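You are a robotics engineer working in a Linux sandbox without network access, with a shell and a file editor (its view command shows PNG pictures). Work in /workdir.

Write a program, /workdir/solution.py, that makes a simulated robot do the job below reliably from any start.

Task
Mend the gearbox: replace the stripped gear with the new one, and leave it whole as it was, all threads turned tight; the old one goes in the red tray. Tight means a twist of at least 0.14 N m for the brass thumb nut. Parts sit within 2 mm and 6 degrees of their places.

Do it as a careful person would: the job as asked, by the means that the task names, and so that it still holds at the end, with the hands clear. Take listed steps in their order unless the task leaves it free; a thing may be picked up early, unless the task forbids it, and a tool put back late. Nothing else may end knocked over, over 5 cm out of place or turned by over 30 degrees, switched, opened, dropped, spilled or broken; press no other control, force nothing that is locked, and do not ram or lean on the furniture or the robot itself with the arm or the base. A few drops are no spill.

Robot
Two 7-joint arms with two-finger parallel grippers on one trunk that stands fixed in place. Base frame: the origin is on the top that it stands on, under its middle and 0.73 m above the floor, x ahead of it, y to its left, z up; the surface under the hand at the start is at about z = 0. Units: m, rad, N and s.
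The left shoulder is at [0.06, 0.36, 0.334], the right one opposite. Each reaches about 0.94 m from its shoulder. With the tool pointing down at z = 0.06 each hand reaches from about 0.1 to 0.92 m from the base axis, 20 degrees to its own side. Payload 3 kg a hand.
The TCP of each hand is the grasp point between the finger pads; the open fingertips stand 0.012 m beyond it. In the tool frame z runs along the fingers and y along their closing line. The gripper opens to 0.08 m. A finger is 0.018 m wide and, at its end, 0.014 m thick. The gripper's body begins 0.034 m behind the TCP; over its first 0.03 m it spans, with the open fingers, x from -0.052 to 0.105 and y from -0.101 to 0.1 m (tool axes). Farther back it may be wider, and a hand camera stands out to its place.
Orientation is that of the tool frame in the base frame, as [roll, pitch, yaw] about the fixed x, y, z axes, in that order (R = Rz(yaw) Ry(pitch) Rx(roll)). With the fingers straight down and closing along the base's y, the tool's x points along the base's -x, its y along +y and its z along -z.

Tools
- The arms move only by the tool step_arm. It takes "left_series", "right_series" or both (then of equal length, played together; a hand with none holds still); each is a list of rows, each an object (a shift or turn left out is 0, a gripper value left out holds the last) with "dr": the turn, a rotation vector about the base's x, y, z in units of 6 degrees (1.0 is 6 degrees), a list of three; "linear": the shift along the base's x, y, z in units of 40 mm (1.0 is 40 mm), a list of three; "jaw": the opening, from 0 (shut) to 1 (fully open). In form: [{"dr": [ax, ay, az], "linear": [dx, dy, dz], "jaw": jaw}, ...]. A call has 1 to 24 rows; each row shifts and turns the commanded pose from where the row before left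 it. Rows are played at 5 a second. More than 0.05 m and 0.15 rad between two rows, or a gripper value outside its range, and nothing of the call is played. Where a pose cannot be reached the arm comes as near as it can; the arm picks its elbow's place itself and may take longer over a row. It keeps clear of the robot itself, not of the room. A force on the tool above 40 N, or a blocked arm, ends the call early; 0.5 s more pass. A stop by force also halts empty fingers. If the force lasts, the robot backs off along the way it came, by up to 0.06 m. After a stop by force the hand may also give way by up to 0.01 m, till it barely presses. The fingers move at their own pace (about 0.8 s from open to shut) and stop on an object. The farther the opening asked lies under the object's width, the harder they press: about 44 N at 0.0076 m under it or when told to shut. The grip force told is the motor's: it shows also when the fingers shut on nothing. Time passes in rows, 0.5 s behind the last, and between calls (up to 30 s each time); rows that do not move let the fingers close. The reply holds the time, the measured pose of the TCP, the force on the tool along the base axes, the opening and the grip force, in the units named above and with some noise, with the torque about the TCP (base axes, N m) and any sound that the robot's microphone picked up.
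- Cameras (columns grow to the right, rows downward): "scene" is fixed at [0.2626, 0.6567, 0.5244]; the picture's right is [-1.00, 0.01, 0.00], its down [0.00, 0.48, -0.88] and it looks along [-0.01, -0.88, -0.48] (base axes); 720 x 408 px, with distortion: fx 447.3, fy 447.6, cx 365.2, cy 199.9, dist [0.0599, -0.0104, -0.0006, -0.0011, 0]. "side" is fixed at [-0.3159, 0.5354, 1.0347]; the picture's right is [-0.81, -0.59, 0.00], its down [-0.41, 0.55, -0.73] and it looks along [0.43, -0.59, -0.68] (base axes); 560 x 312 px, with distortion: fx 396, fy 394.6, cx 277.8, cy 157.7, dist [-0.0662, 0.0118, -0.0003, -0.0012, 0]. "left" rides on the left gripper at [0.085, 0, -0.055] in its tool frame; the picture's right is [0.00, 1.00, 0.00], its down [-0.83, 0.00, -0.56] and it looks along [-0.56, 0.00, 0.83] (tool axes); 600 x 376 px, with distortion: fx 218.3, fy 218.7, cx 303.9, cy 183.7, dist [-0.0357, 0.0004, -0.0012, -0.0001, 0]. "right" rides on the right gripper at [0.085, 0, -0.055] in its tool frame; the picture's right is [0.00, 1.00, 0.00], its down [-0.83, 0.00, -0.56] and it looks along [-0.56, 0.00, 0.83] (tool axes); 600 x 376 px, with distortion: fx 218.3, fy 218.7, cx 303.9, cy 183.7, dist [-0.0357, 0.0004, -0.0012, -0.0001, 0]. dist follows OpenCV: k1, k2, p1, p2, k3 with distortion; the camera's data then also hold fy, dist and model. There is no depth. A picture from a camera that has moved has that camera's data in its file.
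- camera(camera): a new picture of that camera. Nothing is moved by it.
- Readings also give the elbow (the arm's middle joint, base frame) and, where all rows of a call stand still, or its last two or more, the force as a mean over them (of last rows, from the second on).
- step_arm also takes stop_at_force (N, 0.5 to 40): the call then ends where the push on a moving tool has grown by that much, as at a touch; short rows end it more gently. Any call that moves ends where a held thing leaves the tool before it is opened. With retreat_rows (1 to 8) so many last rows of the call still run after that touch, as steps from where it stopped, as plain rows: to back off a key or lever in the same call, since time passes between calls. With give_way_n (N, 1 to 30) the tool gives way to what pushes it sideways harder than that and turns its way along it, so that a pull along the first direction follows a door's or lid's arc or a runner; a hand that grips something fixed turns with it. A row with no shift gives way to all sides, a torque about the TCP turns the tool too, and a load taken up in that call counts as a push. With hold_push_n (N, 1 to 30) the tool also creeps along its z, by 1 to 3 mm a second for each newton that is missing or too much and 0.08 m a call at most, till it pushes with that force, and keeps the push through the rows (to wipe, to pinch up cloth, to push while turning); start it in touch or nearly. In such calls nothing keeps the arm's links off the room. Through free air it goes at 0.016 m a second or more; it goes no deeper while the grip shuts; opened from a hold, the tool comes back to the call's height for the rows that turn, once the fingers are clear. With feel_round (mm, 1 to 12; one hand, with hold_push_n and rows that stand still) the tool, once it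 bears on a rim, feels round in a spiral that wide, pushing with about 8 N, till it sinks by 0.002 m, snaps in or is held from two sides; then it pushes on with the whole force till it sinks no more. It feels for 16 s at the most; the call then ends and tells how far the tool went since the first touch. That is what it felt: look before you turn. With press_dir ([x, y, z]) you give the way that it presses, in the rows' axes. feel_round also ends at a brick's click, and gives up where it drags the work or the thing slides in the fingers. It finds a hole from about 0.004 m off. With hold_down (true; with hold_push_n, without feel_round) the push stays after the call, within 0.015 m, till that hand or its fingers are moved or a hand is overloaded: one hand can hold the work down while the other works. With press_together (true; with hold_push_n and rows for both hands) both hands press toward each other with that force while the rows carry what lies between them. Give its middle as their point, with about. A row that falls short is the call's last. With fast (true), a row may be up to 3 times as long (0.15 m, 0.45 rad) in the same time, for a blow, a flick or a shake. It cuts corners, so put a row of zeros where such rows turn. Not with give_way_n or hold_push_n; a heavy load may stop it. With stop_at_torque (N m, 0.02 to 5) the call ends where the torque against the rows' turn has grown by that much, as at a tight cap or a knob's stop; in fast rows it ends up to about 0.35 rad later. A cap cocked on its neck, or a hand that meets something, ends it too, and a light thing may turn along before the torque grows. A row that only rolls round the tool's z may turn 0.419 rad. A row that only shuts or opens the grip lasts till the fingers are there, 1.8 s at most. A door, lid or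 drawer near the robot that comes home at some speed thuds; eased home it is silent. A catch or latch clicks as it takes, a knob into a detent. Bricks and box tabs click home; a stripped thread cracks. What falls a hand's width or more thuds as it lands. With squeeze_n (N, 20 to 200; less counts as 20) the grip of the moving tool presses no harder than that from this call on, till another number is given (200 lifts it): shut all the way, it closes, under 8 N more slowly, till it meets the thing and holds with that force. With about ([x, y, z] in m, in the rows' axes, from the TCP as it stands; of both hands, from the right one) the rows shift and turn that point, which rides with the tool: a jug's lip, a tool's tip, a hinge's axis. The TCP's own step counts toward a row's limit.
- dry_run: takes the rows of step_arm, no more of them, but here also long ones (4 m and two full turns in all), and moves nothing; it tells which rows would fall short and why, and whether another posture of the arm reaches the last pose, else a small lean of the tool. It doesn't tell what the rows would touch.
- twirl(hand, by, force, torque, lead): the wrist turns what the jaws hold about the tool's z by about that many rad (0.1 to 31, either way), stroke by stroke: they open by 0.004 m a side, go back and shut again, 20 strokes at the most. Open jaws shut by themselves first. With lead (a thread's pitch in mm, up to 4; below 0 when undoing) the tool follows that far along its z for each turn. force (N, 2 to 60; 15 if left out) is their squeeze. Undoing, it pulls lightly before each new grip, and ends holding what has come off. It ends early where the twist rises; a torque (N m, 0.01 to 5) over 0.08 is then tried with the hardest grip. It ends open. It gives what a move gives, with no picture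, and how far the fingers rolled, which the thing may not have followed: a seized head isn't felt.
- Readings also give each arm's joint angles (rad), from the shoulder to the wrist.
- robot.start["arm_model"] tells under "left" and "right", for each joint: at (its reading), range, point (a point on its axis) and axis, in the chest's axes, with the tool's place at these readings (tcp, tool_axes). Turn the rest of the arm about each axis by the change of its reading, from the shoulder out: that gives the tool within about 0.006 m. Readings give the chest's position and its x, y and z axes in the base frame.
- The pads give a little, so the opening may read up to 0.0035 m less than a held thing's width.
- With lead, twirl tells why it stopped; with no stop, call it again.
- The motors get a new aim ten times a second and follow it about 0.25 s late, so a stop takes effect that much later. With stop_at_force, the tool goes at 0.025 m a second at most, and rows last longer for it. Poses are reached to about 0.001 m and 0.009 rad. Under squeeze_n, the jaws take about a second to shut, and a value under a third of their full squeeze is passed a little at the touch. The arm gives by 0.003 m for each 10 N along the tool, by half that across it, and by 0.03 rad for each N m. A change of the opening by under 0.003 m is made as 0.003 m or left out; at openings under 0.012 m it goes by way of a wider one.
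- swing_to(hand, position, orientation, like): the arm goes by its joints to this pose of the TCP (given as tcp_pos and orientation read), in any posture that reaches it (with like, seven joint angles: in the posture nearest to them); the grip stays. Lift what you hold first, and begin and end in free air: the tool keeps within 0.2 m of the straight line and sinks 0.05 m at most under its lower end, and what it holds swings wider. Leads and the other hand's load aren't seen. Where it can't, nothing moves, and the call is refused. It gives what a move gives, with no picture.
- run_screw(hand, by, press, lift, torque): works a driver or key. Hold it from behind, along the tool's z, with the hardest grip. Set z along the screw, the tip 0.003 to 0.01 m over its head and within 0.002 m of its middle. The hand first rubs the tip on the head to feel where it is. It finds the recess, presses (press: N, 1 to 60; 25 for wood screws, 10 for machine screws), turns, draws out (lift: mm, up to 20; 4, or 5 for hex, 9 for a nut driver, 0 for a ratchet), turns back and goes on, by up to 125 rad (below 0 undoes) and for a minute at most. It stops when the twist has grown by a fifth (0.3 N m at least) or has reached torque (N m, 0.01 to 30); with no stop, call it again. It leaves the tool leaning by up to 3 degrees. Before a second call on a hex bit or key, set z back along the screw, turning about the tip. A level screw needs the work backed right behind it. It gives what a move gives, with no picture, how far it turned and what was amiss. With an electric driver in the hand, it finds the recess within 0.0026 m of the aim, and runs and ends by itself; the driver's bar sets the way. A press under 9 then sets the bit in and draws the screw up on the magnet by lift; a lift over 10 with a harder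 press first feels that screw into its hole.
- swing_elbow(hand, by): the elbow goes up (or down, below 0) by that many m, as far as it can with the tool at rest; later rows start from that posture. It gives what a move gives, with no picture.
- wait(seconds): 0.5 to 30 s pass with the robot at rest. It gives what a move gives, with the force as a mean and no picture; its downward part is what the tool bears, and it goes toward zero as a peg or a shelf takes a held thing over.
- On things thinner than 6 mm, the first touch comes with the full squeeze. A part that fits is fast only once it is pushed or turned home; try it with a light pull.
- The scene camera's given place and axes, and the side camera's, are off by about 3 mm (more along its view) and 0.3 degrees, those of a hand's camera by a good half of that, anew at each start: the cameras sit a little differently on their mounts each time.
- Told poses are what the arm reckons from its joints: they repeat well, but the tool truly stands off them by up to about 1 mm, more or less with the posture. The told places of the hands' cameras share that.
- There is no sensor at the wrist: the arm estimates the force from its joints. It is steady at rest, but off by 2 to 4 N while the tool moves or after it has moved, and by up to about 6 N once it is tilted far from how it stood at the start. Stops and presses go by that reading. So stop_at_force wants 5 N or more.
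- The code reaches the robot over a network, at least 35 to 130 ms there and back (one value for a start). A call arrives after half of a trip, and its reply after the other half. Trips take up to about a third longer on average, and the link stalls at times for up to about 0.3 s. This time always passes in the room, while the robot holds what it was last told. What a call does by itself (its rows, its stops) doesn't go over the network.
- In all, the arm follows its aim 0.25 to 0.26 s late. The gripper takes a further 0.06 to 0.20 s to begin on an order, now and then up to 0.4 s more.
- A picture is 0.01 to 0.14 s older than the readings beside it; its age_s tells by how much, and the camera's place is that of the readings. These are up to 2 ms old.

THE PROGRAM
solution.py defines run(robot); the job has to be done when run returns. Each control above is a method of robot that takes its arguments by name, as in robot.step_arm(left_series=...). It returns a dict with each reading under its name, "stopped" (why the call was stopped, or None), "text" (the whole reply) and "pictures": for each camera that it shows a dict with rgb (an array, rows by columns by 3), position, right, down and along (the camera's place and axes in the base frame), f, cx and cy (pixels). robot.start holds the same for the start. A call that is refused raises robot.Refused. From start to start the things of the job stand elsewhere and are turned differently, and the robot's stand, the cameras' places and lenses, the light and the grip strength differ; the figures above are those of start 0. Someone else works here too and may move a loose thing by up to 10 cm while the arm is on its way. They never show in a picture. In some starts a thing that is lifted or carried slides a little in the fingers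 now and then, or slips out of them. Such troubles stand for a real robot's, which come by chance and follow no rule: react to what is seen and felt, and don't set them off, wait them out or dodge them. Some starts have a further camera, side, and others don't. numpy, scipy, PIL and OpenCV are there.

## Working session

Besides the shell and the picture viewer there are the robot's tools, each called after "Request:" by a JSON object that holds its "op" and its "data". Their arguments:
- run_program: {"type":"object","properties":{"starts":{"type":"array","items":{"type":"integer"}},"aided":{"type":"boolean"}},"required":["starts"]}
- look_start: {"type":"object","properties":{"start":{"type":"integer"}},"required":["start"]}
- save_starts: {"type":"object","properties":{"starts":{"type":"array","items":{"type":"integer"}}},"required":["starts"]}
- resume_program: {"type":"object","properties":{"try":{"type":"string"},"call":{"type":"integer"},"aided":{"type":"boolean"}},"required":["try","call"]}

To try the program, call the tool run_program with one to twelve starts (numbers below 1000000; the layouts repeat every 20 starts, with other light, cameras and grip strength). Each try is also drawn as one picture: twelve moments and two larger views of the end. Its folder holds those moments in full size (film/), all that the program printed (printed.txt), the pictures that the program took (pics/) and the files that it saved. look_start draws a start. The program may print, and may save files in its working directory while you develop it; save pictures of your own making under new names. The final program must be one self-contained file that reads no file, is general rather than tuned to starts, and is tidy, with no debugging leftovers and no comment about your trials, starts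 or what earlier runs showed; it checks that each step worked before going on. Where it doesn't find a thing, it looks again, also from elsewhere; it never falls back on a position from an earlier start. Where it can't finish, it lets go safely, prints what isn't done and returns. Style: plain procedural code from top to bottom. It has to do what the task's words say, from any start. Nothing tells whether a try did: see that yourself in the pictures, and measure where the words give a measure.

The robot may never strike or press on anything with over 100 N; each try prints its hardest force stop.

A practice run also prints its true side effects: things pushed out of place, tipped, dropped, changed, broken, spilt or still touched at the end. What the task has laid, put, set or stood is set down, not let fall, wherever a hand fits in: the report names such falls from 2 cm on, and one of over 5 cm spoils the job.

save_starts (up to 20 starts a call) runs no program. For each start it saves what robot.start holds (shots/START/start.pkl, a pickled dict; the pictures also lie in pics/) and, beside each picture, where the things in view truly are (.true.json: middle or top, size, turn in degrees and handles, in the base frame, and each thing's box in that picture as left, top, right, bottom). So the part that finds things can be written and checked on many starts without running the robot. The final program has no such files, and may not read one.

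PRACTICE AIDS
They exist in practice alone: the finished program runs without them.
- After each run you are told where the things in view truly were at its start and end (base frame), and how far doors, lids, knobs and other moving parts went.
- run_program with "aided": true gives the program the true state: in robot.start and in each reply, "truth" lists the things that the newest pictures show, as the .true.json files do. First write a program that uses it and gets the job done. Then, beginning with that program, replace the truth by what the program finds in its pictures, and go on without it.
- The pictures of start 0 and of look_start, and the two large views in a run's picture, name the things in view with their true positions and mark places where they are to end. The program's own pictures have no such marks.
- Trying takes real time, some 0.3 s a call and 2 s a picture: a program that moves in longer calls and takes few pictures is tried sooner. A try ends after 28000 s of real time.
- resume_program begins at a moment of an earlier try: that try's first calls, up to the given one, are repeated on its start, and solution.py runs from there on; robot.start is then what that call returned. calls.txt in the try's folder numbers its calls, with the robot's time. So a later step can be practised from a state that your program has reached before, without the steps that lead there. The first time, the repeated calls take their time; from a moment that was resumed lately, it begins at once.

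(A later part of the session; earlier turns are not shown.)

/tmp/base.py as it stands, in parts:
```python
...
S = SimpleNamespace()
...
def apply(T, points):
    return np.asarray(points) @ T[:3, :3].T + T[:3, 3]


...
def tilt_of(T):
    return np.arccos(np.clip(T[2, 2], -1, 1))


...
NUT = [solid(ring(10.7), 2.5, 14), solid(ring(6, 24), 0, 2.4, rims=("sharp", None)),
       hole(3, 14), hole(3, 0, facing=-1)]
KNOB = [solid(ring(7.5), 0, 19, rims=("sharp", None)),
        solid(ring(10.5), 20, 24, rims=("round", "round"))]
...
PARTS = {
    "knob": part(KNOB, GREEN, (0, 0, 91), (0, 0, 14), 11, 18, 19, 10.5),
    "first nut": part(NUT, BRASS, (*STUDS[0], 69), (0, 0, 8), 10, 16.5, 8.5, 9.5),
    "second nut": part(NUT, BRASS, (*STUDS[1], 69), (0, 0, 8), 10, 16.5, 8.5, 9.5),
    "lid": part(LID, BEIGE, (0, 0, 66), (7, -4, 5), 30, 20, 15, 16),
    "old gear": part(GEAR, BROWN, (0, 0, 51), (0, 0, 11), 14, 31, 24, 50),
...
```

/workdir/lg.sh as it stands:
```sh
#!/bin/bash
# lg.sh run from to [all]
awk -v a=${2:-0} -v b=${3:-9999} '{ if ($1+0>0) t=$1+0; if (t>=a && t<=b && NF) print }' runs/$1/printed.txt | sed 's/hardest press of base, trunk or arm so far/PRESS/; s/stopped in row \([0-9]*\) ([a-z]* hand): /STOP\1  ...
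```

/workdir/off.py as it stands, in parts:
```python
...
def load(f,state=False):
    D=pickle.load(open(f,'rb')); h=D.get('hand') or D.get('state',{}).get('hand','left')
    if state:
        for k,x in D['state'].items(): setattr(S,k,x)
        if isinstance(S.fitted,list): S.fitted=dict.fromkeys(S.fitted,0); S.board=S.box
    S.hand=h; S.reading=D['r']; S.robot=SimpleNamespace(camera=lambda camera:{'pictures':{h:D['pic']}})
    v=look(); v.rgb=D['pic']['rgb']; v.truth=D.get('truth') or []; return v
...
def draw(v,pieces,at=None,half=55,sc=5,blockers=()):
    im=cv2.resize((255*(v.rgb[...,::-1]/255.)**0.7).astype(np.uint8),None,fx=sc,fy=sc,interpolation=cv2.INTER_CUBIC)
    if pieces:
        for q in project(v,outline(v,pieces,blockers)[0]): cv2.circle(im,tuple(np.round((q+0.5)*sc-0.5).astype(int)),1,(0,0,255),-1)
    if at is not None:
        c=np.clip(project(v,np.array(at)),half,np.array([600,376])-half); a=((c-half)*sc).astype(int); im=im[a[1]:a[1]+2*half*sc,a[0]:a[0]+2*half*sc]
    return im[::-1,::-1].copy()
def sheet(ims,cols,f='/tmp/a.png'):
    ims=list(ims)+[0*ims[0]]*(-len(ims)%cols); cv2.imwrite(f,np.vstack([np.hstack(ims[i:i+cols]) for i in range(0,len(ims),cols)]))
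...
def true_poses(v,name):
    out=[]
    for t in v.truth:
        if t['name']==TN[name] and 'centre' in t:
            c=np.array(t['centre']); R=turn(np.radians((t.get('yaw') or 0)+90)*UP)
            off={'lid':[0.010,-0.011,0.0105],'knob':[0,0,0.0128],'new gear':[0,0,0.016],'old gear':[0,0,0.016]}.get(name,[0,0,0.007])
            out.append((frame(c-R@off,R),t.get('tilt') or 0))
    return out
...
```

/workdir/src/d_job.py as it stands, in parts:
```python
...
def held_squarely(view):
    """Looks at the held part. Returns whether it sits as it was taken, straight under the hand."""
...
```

```bash
cd /workdir && W=150 ./lg.sh 025_start5 757 815 all | grep -v "sink\|STOP" | sed 's/ M .*w / w /' | cut -c1-130
```

```text
 757.5 . play 2 <215.9 -188.7 47.1 y1.716 t0.006v> lag -0.3 F [2.1, 1.1, 1.3] w 19.7 31.5
 757.5 look 56 <215.9 -188.7 47.1 y1.716 t0.006v> w 19.7 held knob <216.0 -188.7 29.3 y2.850 t0.000> knob[217, -187, 42] y72.0 t12
 757.5 . fit <216.0 -188.7 29.3 y2.850 t0.000> -> (<216.4 -189.0 29.3 y2.850 t0.020> 0.3783) 
 757.5 held_squarely #56 -> True 
 757.5 thread_on knob
 759.1 . play 4 <215.2 -188.9 182.8 y1.716 t0.006v> lag -0.1 F [1.2, 0.3, 1.1] w 18.8 43.9
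 761.7 . swing True [0.201, 0.613, 1.161, 2.093, -0.731, 0.92, -2.787] -> [1.232, 0.265, 0.065, 2.135, -0.019, 0.744, -3.264]
 767.9 . play 25 <250.7 -54.1 153.0 y-1.139 t0.004v> lag 0.1 F [0.4, -0.1, -0.3] w 18.8 43.9
 769.4 . play 2 <251.2 -53.6 131.4 y-1.140 t0.004v> lag 0.0 F [2.6, -1.4, 0.0] w 18.8 43.9
 769.4 . look 57 <251.2 -53.6 131.4 y-1.140 t0.004v> w 18.8 held knob <251.1 -53.6 113.6 y-0.005 t0.002> gear[251, -53, 67] y52.0 
 769.4 . fit <251.4 -53.8 0.1 y-0.008 t0.000> -> (<250.4 -53.8 0.1 y-0.007 t0.000> 0.6826) 
 769.4 .. fit <251.1 -53.6 113.6 y-0.005 t0.002> -> (<252.2 -54.3 113.6 y-0.006 t0.021> 0.488) 
 769.4 . held_squarely #57 -> True 
 769.4 . work_in knob <250.5 -53.8 108.9 y-1.141 t0.006v> 0.0105
 770.5 .. play 1 <249.4 -53.6 126.4 y-1.140 t0.004v> lag -0.5 F [2.4, -0.3, 0.2] w 18.8 44.7
 771.3 .. play 1 <250.7 -53.6 125.3 y-1.140 t0.004v> lag -0.5 F [2.2, 0.2, 0.3] w 18.8 44.1
 772.2 .. play 1 <250.5 -53.4 124.4 y-1.140 t0.004v> lag -0.4 F [2.2, 0.5, 0.0] w 18.8 44.2
 773.0 .. play 1 <250.6 -53.5 123.9 y-1.140 t0.004v> lag 0.1 F [1.4, 1.3, 1.1] w 18.8 44.4
 773.8 .. play 1 <250.1 -54.6 122.8 y-1.140 t0.004v> lag -0.0 F [1.6, 1.5, 1.6] w 18.8 43.8
 774.6 .. play 1 <250.5 -53.8 121.7 y-1.140 t0.004v> lag -0.1 F [1.4, 2.0, 1.6] w 18.8 44.3
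 775.5 ... play 1 <250.4 -53.6 120.7 y-1.140 t0.004v> lag 0.1 F [1.3, 2.2, 1.8] w 18.8 44.1
 776.3 ... play 1 <250.4 -53.7 120.4 y-1.140 t0.004v> lag 1.0 F [1.4, 2.4, 3.9] w 18.8 43.3
 777.1 ... play 1 <250.4 -53.7 120.4 y-1.140 t0.004v> lag 2.2 F [0.8, 3.7, 7.4] w 18.8 43.7
 777.1 .. feel_for_pin
 782.5 ... play 3 <252.5 -51.2 111.9 y-1.137 t0.016v> lag 0.0 F [1.2, -0.1, 3.1] w 18.8 43.7 the left tool went since the first to
 783.4 ... play 1 <252.5 -51.2 111.8 y-1.137 t0.016v> lag 1.1 F [0.9, 0.3, 4.2] w 18.8 43.7
 784.2 ... play 1 <252.5 -51.3 111.7 y-1.137 t0.016v> lag 2.2 F [0.5, 1.0, 6.5] w 18.8 43.7
 786.1 .. play 6 <252.2 -51.2 111.4 y-1.062 t0.021v> lag 1.9 F [1.2, 2.0, 6.4] w 18.8 43.8
 786.9 ... play 1 <252.4 -50.8 111.3 y-1.062 t0.021v> lag 3.0 F [1.0, 2.8, 8.7] w 18.8 43.8
 786.9 . work_in -> True 
 786.9 press_knob
 787.7 . play 1 <252.4 -50.9 111.2 y-1.062 t0.021v> lag 4.1 F [0.5, 3.8, 11.5] w 18.8 43.7
 788.6 . play 1 <252.4 -50.9 111.2 y-1.062 t0.021v> lag 5.3 F [0.1, 4.7, 14.1] w 18.8 44.4
 789.4 . play 1 <252.4 -51.0 111.2 y-1.062 t0.021v> lag 6.5 F [-1.0, 6.6, 19.3] w 18.8 44.0
 790.2 . play 1 <252.5 -51.1 111.1 y-1.065 t0.020v> lag 7.6 F [-1.2, 7.4, 21.9] w 18.8 44.0
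 791.1 . play 1 <252.5 -51.3 111.0 y-1.059 t0.021v> lag 8.7 F [-1.9, 9.0, 24.4] w 18.9 44.0
 792.0 . play 1 <252.3 -51.5 110.9 y-1.058 t0.018v> lag 9.8 F [-2.3, 9.9, 27.2] w 18.9 43.9
 792.8 . play 1 <252.4 -51.6 110.9 y-1.058 t0.019v> lag 11.0 F [-3.2, 7.7, 28.7] w 18.9 44.7
 793.6 . play 1 <252.4 -51.7 110.8 y-1.058 t0.020v> lag 12.1 F [-3.5, 8.6, 31.2] w 18.9 44.5
 794.5 . play 1 <252.3 -52.3 109.5 y-1.057 t0.019v> lag 12.0 F [-4.8, 6.2, 30.9] w 19.0 44.3
 795.4 . play 1 <252.3 -52.4 109.5 y-1.057 t0.019v> lag 13.2 F [-4.3, 9.3, 35.1] w 19.0 43.3
 796.2 . play 1 <252.3 -52.3 109.5 y-1.057 t0.019v> lag 0.0 F [1.4, -0.9, 2.1] w 19.0 44.0
 797.5 . play 1 <252.3 -52.3 109.4 y-1.057 t0.019v> lag -0.1 F [1.3, -0.6, 1.2] w 38.1 0.2
 798.5 . play 2 <251.9 -51.9 143.9 y-1.057 t0.019v> lag -0.6 F [0.9, 2.1, -0.6] w 38.1 0.0
Setback: the knob does not snap on.
 798.5 take_off knob left
 799.3 . play 1 <250.2 -53.4 159.0 y-1.056 t0.002v> lag -0.1 F [2.4, -0.2, 0.5] w 38.1 0.1
 799.3 . look 58 <250.2 -53.4 159.0 y-1.056 t0.002v> w 38.1 knob[252, -54, 104] y-83.0 t6
 799.3 . fit <250.4 -53.8 0.1 y-0.007 t0.000> -> (<250.6 -54.3 0.1 y-0.007 t0.000> 0.6468) 
 800.8 . play 1 <250.2 -53.6 143.3 y-1.055 t0.003v> lag -0.8 F [1.2, -0.7, 0.4] w 38.1 0.1
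 802.8 . play 7 <250.8 -54.5 109.0 y-1.055 t0.003v> lag -0.1 F [0.9, -0.6, 1.5] w 38.1 0.1
 804.0 . play 1 <250.8 -54.5 109.3 y-1.056 t0.003v> lag 0.2 F [0.5, -0.7, 2.4] w 19.0 43.8
 805.1 . play 1 <250.7 -54.7 109.4 y-1.056 t0.002v> lag -1.2 F [1.5, -2.2, -2.7] w 19.0 44.1 heard: snap
 805.9 . play 1 <250.7 -54.6 109.5 y-1.056 t0.002v> lag -2.6 F [2.2, -3.1, -7.3] w 19.0 44.5
 806.8 . play 1 <250.7 -54.6 109.5 y-1.056 t0.001v> lag -4.1 F [2.5, -4.1, -10.0] w 19.0 43.5
 807.6 . play 1 <250.6 -53.7 110.5 y-1.056 t0.001v> lag -4.6 F [3.4, -4.4, -11.0] w 18.9 44.2
 808.4 . play 1 <250.6 -53.3 111.6 y-1.056 t0.001v> lag -5.0 F [2.6, -3.6, -11.4] w 18.9 44.3
 809.2 . play 1 <250.4 -52.6 112.5 y-1.056 t0.001v> lag -5.6 F [2.7, 0.8, -14.5] w 18.9 43.8
 810.1 . play 1 <250.7 -52.4 113.0 y-1.054 t0.002v> lag -6.6 F [1.7, 3.2, -16.2] w 18.9 44.2
 810.9 . play 1 <250.4 -51.5 114.6 y-1.054 t0.004v> lag -6.5 F [2.4, 3.9, -17.5] w 18.9 44.1
 812.1 . play 2 <250.4 -54.4 128.2 y-1.056 t0.003v> lag 0.6 F [0.6, -0.7, 0.6] w 18.6 43.9 heard: pop
 812.1 look 59 <250.4 -54.4 128.2 y-1.056 t0.003v> w 18.6 held knob <250.3 -54.1 110.0 y-0.007 t0.000> gear[251, -54, 67] y53.0 t0
 812.1 . fit <250.3 -54.1 110.0 y-0.007 t0.000> -> (<249.9 -54.8 110.0 y-0.007 t0.007> 0.7224) 
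 812.1 held_squarely #59 -> True 
 812.1 thread_on knob
 813.1 . play 1 <250.4 -54.1 132.5 y-1.055 t0.003v> lag 0.7 F [1.3, 0.3, 1.5] w 18.6 43.9
 813.1 . look 60 <250.4 -54.1 132.5 y-1.055 t0.003v> w 18.6 held knob <250.3 -53.8 114.3 y-0.006 t0.000> gear[251, -54, 67] y53.0 
 813.1 . fit <250.6 -54.3 0.1 y-0.007 t0.000> -> (<250.5 -54.7 0.1 y-0.006 t0.000> 0.6995) 
 813.1 .. fit <250.3 -53.8 114.3 y-0.006 t0.000> -> (<249.7 -53.8 114.3 y-0.006 t0.004> 0.8006) 
 813.1 . held_squarely #60 -> True 
 813.1 . work_in knob <250.7 -55.0 109.3 y-1.055 t0.003v> 0.0105
 814.2 .. play 1 <250.3 -55.1 126.8 y-1.056 t0.003v> lag -0.5 F [1.8, 1.0, 0.6] w 18.6 43.8
 815.0 .. play 1 <251.5 -55.3 125.7 y-1.056 t0.003v> lag -0.5 F [1.3, 0.4, 1.4] w 18.6 44.5
```

```bash
cd /workdir && W=230 ./lg.sh 025_start9 575 655 | grep -v "choose\|STOP\|stand\|pick\|set_down"; W=230 ./lg.sh 025_start8 565 590 | grep -v choose
```

```text
 577.2 . look 45 <187.7 -220.3 85.2 y-2.346 t0.004v> w 37.4 nut[188, -219, 16] y19.0 t0
 577.2 .. fit <188.6 -219.1 9.0 y1.944 t0.000> -> (<188.9 -220.0 8.9 y1.944 t0.000> 0.6143) 
 577.2 . still_there second nut #45 -> True 
 581.0 . look 46 <189.0 -219.7 24.8 y-2.346 t0.004v> w 37.4 nut[188, -219, 16] y19.0 t0 knob[234, -174, 22] y75.0 t0
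 581.0 .. fit <188.9 -220.0 8.9 y1.944 t0.000> -> (<188.5 -220.1 8.9 y1.945 t0.000> 0.7143) 
 581.0 . still_there second nut #46 -> True 
 583.4 look 47 <189.0 -220.2 45.3 y-2.346 t0.004v> w 19.7 held second nut <188.8 -220.3 29.2 y1.944 t0.000> nut[189, -220, 36] y22.0 t0 knob[234, -174, 22] y75.0 t0
 583.4 . fit <188.8 -220.3 29.2 y1.944 t0.000> -> (<188.7 -220.8 29.2 y1.944 t0.004> 0.5682) 
 583.4 held_squarely #47 -> True 
 583.4 thread_on second nut
 591.1 . look 48 <219.0 -94.4 106.8 y0.339 t0.003v> w 19.4 held second nut <219.3 -94.3 90.7 y-1.655 t0.004> gear[255, -54, 67] y-174.0 t0 lid[265, -66, 76] y-90.0 t0 nut[219, -95, 90] y177.0 t1
 591.1 . fit <255.2 -54.5 -0.0 y0.012 t0.000> -> (<255.3 -54.4 -0.0 y0.008 t0.000> 0.4953) 
 591.1 .. fit <219.3 -94.3 90.7 y-1.655 t0.004> -> (<221.6 -93.5 90.8 y-1.655 t0.016> 0.226) 
 591.1 . held_squarely #48 -> False 
 598.8 .. look 49 <279.1 -217.2 95.3 y-1.690 t0.005v> w 19.4 held second nut <279.1 -217.4 79.2 y2.600 t0.004> nut[279, -217, 79] y61.0 t1
 598.8 ... fit <279.1 -217.4 79.2 y2.600 t0.004> -> (<279.2 -215.9 79.2 y2.600 t0.010> 0.1484) 
 598.8 .. held_squarely #49 -> False 
 598.8 ... fit <235.3 -174.0 9.0 y2.887 t0.000> -> (<235.7 -174.2 9.0 y2.887 t0.000> 0.7895) 
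 598.8 .. still_there knob #49 -> True 
 607.9 ... look 50 <279.0 -217.2 67.2 y-1.699 t0.006v> w 38.3 nut[278, -217, 16] y60.0 t0
 607.9 .... fit <278.9 -217.7 9.0 y2.595 t0.000> -> (<278.5 -218.3 9.0 y2.597 t0.000> 0.6) 
 607.9 ... still_there second nut #50 -> True 
Setback: the second nut slid in the fingers.
 612.5 . look 51 <278.4 -218.5 85.2 y-1.588 t0.001v> w 38.3 nut[278, -217, 16] y60.0 t0
 612.5 .. fit <278.5 -218.3 9.0 y2.597 t0.000> -> (<279.7 -218.3 8.9 y2.596 t0.000> 0.6479) 
 612.5 . still_there second nut #51 -> True 
 616.2 . look 52 <279.6 -218.4 25.5 y-1.588 t0.001v> w 38.3 nut[278, -217, 16] y60.0 t0 knob[234, -174, 22] y75.0 t0
 616.2 .. fit <279.7 -218.3 8.9 y2.596 t0.000> -> (<279.2 -218.6 8.9 y2.596 t0.000> 0.6333) 
 616.2 . still_there second nut #52 -> True 
 618.2 look 53 <279.8 -218.0 45.0 y-1.588 t0.001v> w 19.7 held second nut <279.8 -218.0 28.5 y2.596 t0.000> nut[279, -217, 36] y67.0 t1 knob[234, -174, 22] y75.0 t0
 618.2 . fit <279.8 -218.0 28.5 y2.596 t0.000> -> (<280.0 -218.8 28.5 y2.596 t0.007> 0.6744) 
 618.2 held_squarely #53 -> True 
 618.2 thread_on second nut
 624.8 . look 54 <219.2 -95.6 107.5 y0.329 t0.004v> w 19.4 held second nut <219.2 -95.5 91.0 y-1.771 t0.005> gear[255, -54, 67] y-174.0 t0 lid[265, -66, 76] y-90.0 t0 nut[218, -96, 93] y176.0 t1
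 624.8 . fit <255.3 -54.4 -0.0 y0.008 t0.000> -> (<254.9 -54.7 -0.0 y0.016 t0.000> 0.5406) 
 624.8 .. fit <219.2 -95.5 91.0 y-1.771 t0.005> -> (<218.9 -95.6 91.0 y-1.771 t0.005> 0.1706) 
 624.8 . held_squarely #54 -> False 
 632.3 .. look 55 <279.7 -218.0 95.7 y-1.704 t0.004v> w 19.4 held second nut <279.7 -218.1 79.2 y2.480 t0.004> nut[280, -217, 81] y60.0 t1
 632.3 ... fit <279.7 -218.1 79.2 y2.480 t0.004> -> (<279.8 -217.6 79.2 y2.480 t0.005> 0.3026) 
 632.3 .. held_squarely #55 -> False 
 632.3 ... fit <235.7 -174.2 9.0 y2.887 t0.000> -> (<235.8 -174.0 9.0 y2.887 t0.000> 0.7895) 
 632.3 .. still_there knob #55 -> True 
 641.6 ... look 56 <279.2 -217.9 65.4 y-1.699 t0.003v> w 38.3 nut[279, -217, 16] y60.0 t0
 641.6 .... fit <279.3 -218.5 9.0 y2.490 t0.000> -> (<280.3 -218.3 9.0 y2.489 t0.000> 0.5915) 
 641.6 ... still_there second nut #56 -> True 
Setback: the second nut slid in the fingers.
 646.2 . look 57 <280.6 -217.9 85.6 y-1.573 t0.002v> w 38.3 nut[279, -217, 16] y60.0 t0
 646.2 .. fit <280.3 -218.3 9.0 y2.489 t0.000> -> (<280.2 -218.3 8.9 y2.490 t0.000> 0.662) 
 646.2 . still_there second nut #57 -> True 
 650.0 . look 58 <280.0 -218.0 25.2 y-1.573 t0.002v> w 38.3 nut[279, -217, 16] y60.0 t0 knob[234, -174, 22] y75.0 t0
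 650.0 .. fit <280.2 -218.3 8.9 y2.490 t0.000> -> (<280.2 -218.6 8.9 y2.491 t0.000> 0.5619) 
 650.0 . still_there second nut #58 -> True 
 652.1 look 59 <280.4 -217.4 45.3 y-1.573 t0.002v> w 19.7 held second nut <280.4 -217.7 29.1 y2.490 t0.000> nut[280, -218, 36] y67.0 t1 knob[234, -174, 22] y75.0 t0
 652.1 . fit <280.4 -217.7 29.1 y2.490 t0.000> -> (<280.4 -219.0 29.2 y2.490 t0.014> 0.6818) 
 652.1 held_squarely #59 -> True 
 652.1 thread_on second nut
 565.2 look 44 <309.2 -40.5 119.8 y-0.032 t0.004v> w 37.8 lid[264, -64, 76] y-90.0 t0 nut[309, -40, 76] y169.0 t0
 565.2 check_seated first nut #44
 565.2 . fit <309.3 -40.0 69.3 y0.007 t0.000> -> (<309.5 -39.9 69.6 y0.007 t0.017> 0.5903) 
 565.2 ===== put_on second nut
 565.2 pick second nut left
 572.9 . look 45 <247.3 -278.2 85.2 y-2.070 t0.006v> w 37.8 nut[248, -278, 16] y40.0 t0
 572.9 .. fit <247.3 -277.9 9.1 y2.307 t0.000> -> (<246.7 -278.3 9.1 y2.307 t0.000> 0.7042) 
 572.9 . still_there second nut #45 -> True 
 577.5 . look 46 <246.7 -278.5 25.5 y-2.070 t0.006v> w 37.8 
 577.5 .. fit <246.7 -278.3 9.1 y2.307 t0.000> -> (<246.9 -279.3 9.1 y2.307 t0.000> 0.1526) 
 577.5 . still_there second nut #46 -> False 
Setback: the second nut is not between the jaws.
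 579.1 search second nut
 579.1 . inspect second nut [246.7, -278.3, 9.1]
 580.2 .. in_reach <246.7 -278.3 85.0 y-1.272 t0.000v> -> False 
 585.2 .. look 47 <246.2 -279.0 84.8 y-0.876 t0.005v> w 79.8 
```

```bash
cd /workdir && grep -h "swing False" runs/025_*/printed.txt | cut -c1-90; W=230 ./lg.sh 025_start5 739 758 all | grep -v "in_reach" | cut -c1-220; python3 - <<'EOF'
exec(open('/workdir/off.py').read())
ims=[]
for n in (55,56,57):
    v=load('/workdir/runs/025_start5/v%03d.pkl'%n,True)
    T=v.tool@S.grip if S.held else S.loose['knob']
    ims.append(draw(v,[(KNOB,T)],apply(T,[0,0,0.012]),half=50,sc=4))
v=load('/workdir/runs/025_start9/v048.pkl',True); T=v.tool@S.grip
ims.append(draw(v,[(NUT,T)],apply(T,[0,0,0.005]),half=50,sc=4))
sheet(ims,4)
EOF
```

```text
 390.7 . swing False [0.78, 0.618, 0.609, 1.669, -0.412, 0.983, -0.539] -> [0.78, 0.618, 0
 624.1 . swing False [0.712, 0.611, 0.719, 1.778, -0.485, 0.942, -0.49] -> [0.712, 0.611, 
 593.7 .. swing False [0.702, 0.646, 0.686, 1.723, -0.489, 0.953, -0.894] -> [0.702, 0.646
 594.5 . swing False [0.684, 0.602, 0.71, 1.709, -0.457, 1.002, -0.913] -> [0.684, 0.602, 
 379.1 . swing False [0.768, 0.562, 0.623, 1.758, -0.389, 0.955, -0.553] -> [0.768, 0.562,
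 739.2 play 2 <214.6 -92.4 119.2 y-0.409 t0.002v> lag -0.3 F [1.8, 0.4, 0.5] M -0.03 w 38.4 0.1
 739.2 look 53 <214.6 -92.4 119.2 y-0.409 t0.002v> w 38.4 gear[251, -53, 67] y52.0 t0 lid[261, -65, 76] y-90.0 t0 nut[215, -93, 76] y-174.0 t0
 739.2 check_seated second nut #53
 739.2 . fit <215.0 -93.5 69.1 y-0.008 t0.000> -> (<214.7 -93.7 68.8 y-0.008 t0.012> 0.7831) 
 739.2 ===== put_on knob
 739.2 pick knob left
 739.2 . choose_grasp knob -> <216.6 -187.8 27.3 y1.713 t0.000v> 
 747.2 . play 32 <217.5 -189.3 147.4 y1.711 t0.006v> lag -0.1 F [0.4, -0.3, 0.6] M -0.06 w 38.4 0.0
 750.2 . play 4 <217.7 -189.2 86.9 y1.716 t0.006v> lag -0.4 F [0.3, 1.3, -0.3] M 0.17 w 38.4 0.0
 750.2 . look 54 <217.7 -189.2 86.9 y1.716 t0.006v> w 38.4 knob[216, -188, 22] y73.0 t0
 750.2 .. fit <216.6 -187.8 9.3 y2.850 t0.000> -> (<215.9 -189.2 9.3 y2.850 t0.000> 0.7681) 
 750.2 . still_there knob #54 -> True 
 752.0 . play 2 <215.7 -189.6 62.0 y1.716 t0.006v> lag -0.3 F [3.3, 0.2, 1.2] M 0.07 w 38.4 0.1
 754.2 . play 8 <216.6 -189.7 27.0 y1.716 t0.006v> lag -0.3 F [0.4, 1.3, 0.3] M 0.07 w 38.4 0.0
 755.1 . play 1 <215.6 -189.2 27.0 y1.716 t0.006v> lag -0.5 F [1.2, 1.9, -0.2] M 0.08 w 38.4 0.0
 755.1 . look 55 <215.6 -189.2 27.0 y1.716 t0.006v> w 38.4 knob[216, -188, 22] y73.0 t0
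 755.1 .. fit <215.9 -189.2 9.3 y2.850 t0.000> -> (<215.8 -187.9 9.3 y2.846 t0.000> 0.6119) 
 755.1 . still_there knob #55 -> True 
 756.5 . play 1 <215.7 -189.2 27.1 y1.716 t0.006v> lag -0.3 F [1.4, 1.9, -0.2] M 0.08 w 19.2 43.9
 757.5 . play 2 <215.9 -188.7 47.1 y1.716 t0.006v> lag -0.3 F [2.1, 1.1, 1.3] M -0.01 w 19.7 31.5
 757.5 look 56 <215.9 -188.7 47.1 y1.716 t0.006v> w 19.7 held knob <216.0 -188.7 29.3 y2.850 t0.000> knob[217, -187, 42] y72.0 t12
 757.5 . fit <216.0 -188.7 29.3 y2.850 t0.000> -> (<216.4 -189.0 29.3 y2.850 t0.020> 0.3783) 
 757.5 held_squarely #56 -> True 
 757.5 thread_on knob
```

View /tmp/a.png

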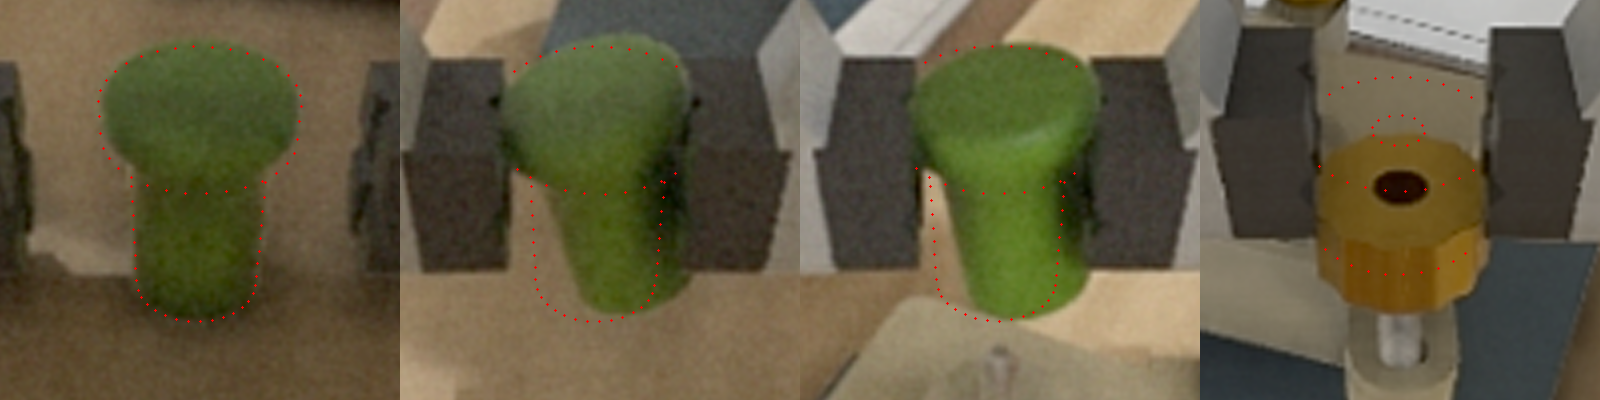

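```bash
cd /workdir && cat > /tmp/held.py <<'EOF'
import sys,re
exec(open('/workdir/off.py').read())
rows=[]
for d in sorted(sum((glob.glob('/workdir/runs/%s_*'%r) for r in sys.argv[1:]),[])):
    S.whites={'left':[],'right':[]}
    txt=open(d+'/printed.txt').read()
    for m in re.finditer(r'held_squarely #(\d+) -> (\w+)',txt):
        v=load(d+'/v%03d.pkl'%int(m.group(1)),True); name=S.held
        T=v.tool@S.grip; tp=true_poses(v,name)
        if not tp: continue
        P,tilt=min(tp,key=lambda p:np.linalg.norm(p[0][:3,3]-T[:3,3]))
        e=v.tool[:3,:3].T@(P[:3,3]-T[:3,3])*1e3
        g0=S.grip
        import io,contextlib
        res=[]; _l=locate_part
        def lp(*a,**k):
            r=_l(*a,**k); res.append(r); return r
        locate_part=lp; ok=held_squarely(v); locate_part=_l
        T2,q=max(res,key=lambda r:r[1]); dd=v.tool[:3,:3].T@(apply(T2,PARTS[name].middle)-apply(T,PARTS[name].middle))*1e3
        rv=Rotation.from_matrix(v.tool[:3,:3].T@T2[:3,:3]@T[:3,:3].T@v.tool[:3,:3]).as_rotvec()
        rows.append((d[-11:],m.group(1),name,e,tilt,ok,q,dd,np.degrees(rv),tilt_of(T)))
good=[r for r in rows if np.linalg.norm(r[3])<2.3 and r[4]<4]
for nm in PARTS:
    g=[r for r in good if r[2]==nm]
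    if g: print(nm,len(g),'q min/med %.2f %.2f'%(min(r[6] for r in g),np.median([r[6] for r in g])),'max d',np.abs([r[7] for r in g]).max(0),'max rot',np.abs([r[8] for r in g]).max(0),'rejected',sum(not r[5] for r in g))
for r in rows:
    if (r not in good if False else not(np.linalg.norm(r[3])<2.3 and r[4]<4)) or not r[5]:
        if r[9]<0.3: print(r[0],r[1],r[2],'true',r[3],'t',r[4],r[5],'q%.2f'%r[6],r[7],r[8])
EOF
python3 /tmp/held.py 019 022 025
```

```text
knob 39 q min/med 0.41 0.65 max d [1.78 0.77 0.11] max rot [0.   2.92 0.  ] rejected 0
first nut 51 q min/med 0.50 0.62 max d [1.15 0.55 0.06] max rot [0.   1.93 0.  ] rejected 0
second nut 70 q min/med 0.47 0.64 max d [1.51 0.51 0.06] max rot [0.   0.95 0.  ] rejected 0
lid 47 q min/med 0.41 0.82 max d [1.55 0.81 0.76] max rot [0.   3.2  4.05] rejected 0
old gear 16 q min/med 0.48 0.61 max d [0.96 0.66 0.08] max rot [0.   1.76 0.  ] rejected 0
new gear 34 q min/med 0.39 0.56 max d [1.22 0.66 0.14] max rot [0.   1.41 0.  ] rejected 2
/019_start6 52 second nut true [-0.12  0.1   1.27] t 8 True q0.54 [1.69 0.09 0.03] [ 0.   -3.17  0.  ]
/022_start1 31 new gear true [ 0.04 -0.68 -0.16] t 0 False q0.53 [ 0.22 -0.16 -0.08] [-0.    0.23  0.  ]
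/022_start1 32 new gear true [0.42 0.23 0.27] t 1 False q0.65 [-0.21 -0.28 -0.14] [ 0.   -0.61 -0.  ]
025_start18 36 lid true [-1.14 -1.09 -2.09] t 0 True q0.92 [-0.16 -0.21 -0.39] [-0.    0.18 -0.35]
/025_start5 56 knob true [-1.54 -1.23  0.1 ] t 12 True q0.38 [ 0.58 -0.33  0.01] [-0.   -1.14  0.  ]
/025_start5 57 knob true [-0.79 -1.61  1.4 ] t 9 True q0.49 [-1.42  0.67 -0.05] [ 0.    1.22 -0.  ]
/025_start5 59 knob true [-1.11  0.2   0.76] t 4 True q0.72 [-0.32 -0.64 -0.04] [-0.   -0.38 -0.  ]
/025_start5 60 knob true [-0.51  0.54  1.07] t 4 True q0.80 [ 0.3  -0.49 -0.04] [ 0.    0.25 -0.  ]
/025_start9 13 first nut true [-1.6  -0.47  2.67] t 0 True q0.53 [2.23 0.35 0.12] [ 0.   1.5 -0. ]
/025_start9 48 second nut true [ 0.51 -0.53  7.74] t 1 False q0.23 [-2.35  0.02 -0.08] [ 0.   -0.67  0.  ]
/025_start9 49 second nut true [ 0.33 -0.09  7.24] t 1 False q0.15 [ 1.55 -0.01  0.05] [-0.   -0.75 -0.  ]
/025_start9 54 second nut true [ 1.3  -0.07  5.02] t 1 False q0.17 [ 0.3  -0.    0.01] [ 0.    0.32 -0.  ]
/025_start9 55 second nut true [1.11 0.15 5.22] t 1 False q0.30 [0.39 0.02 0.03] [ 0.    0.49 -0.  ]
```

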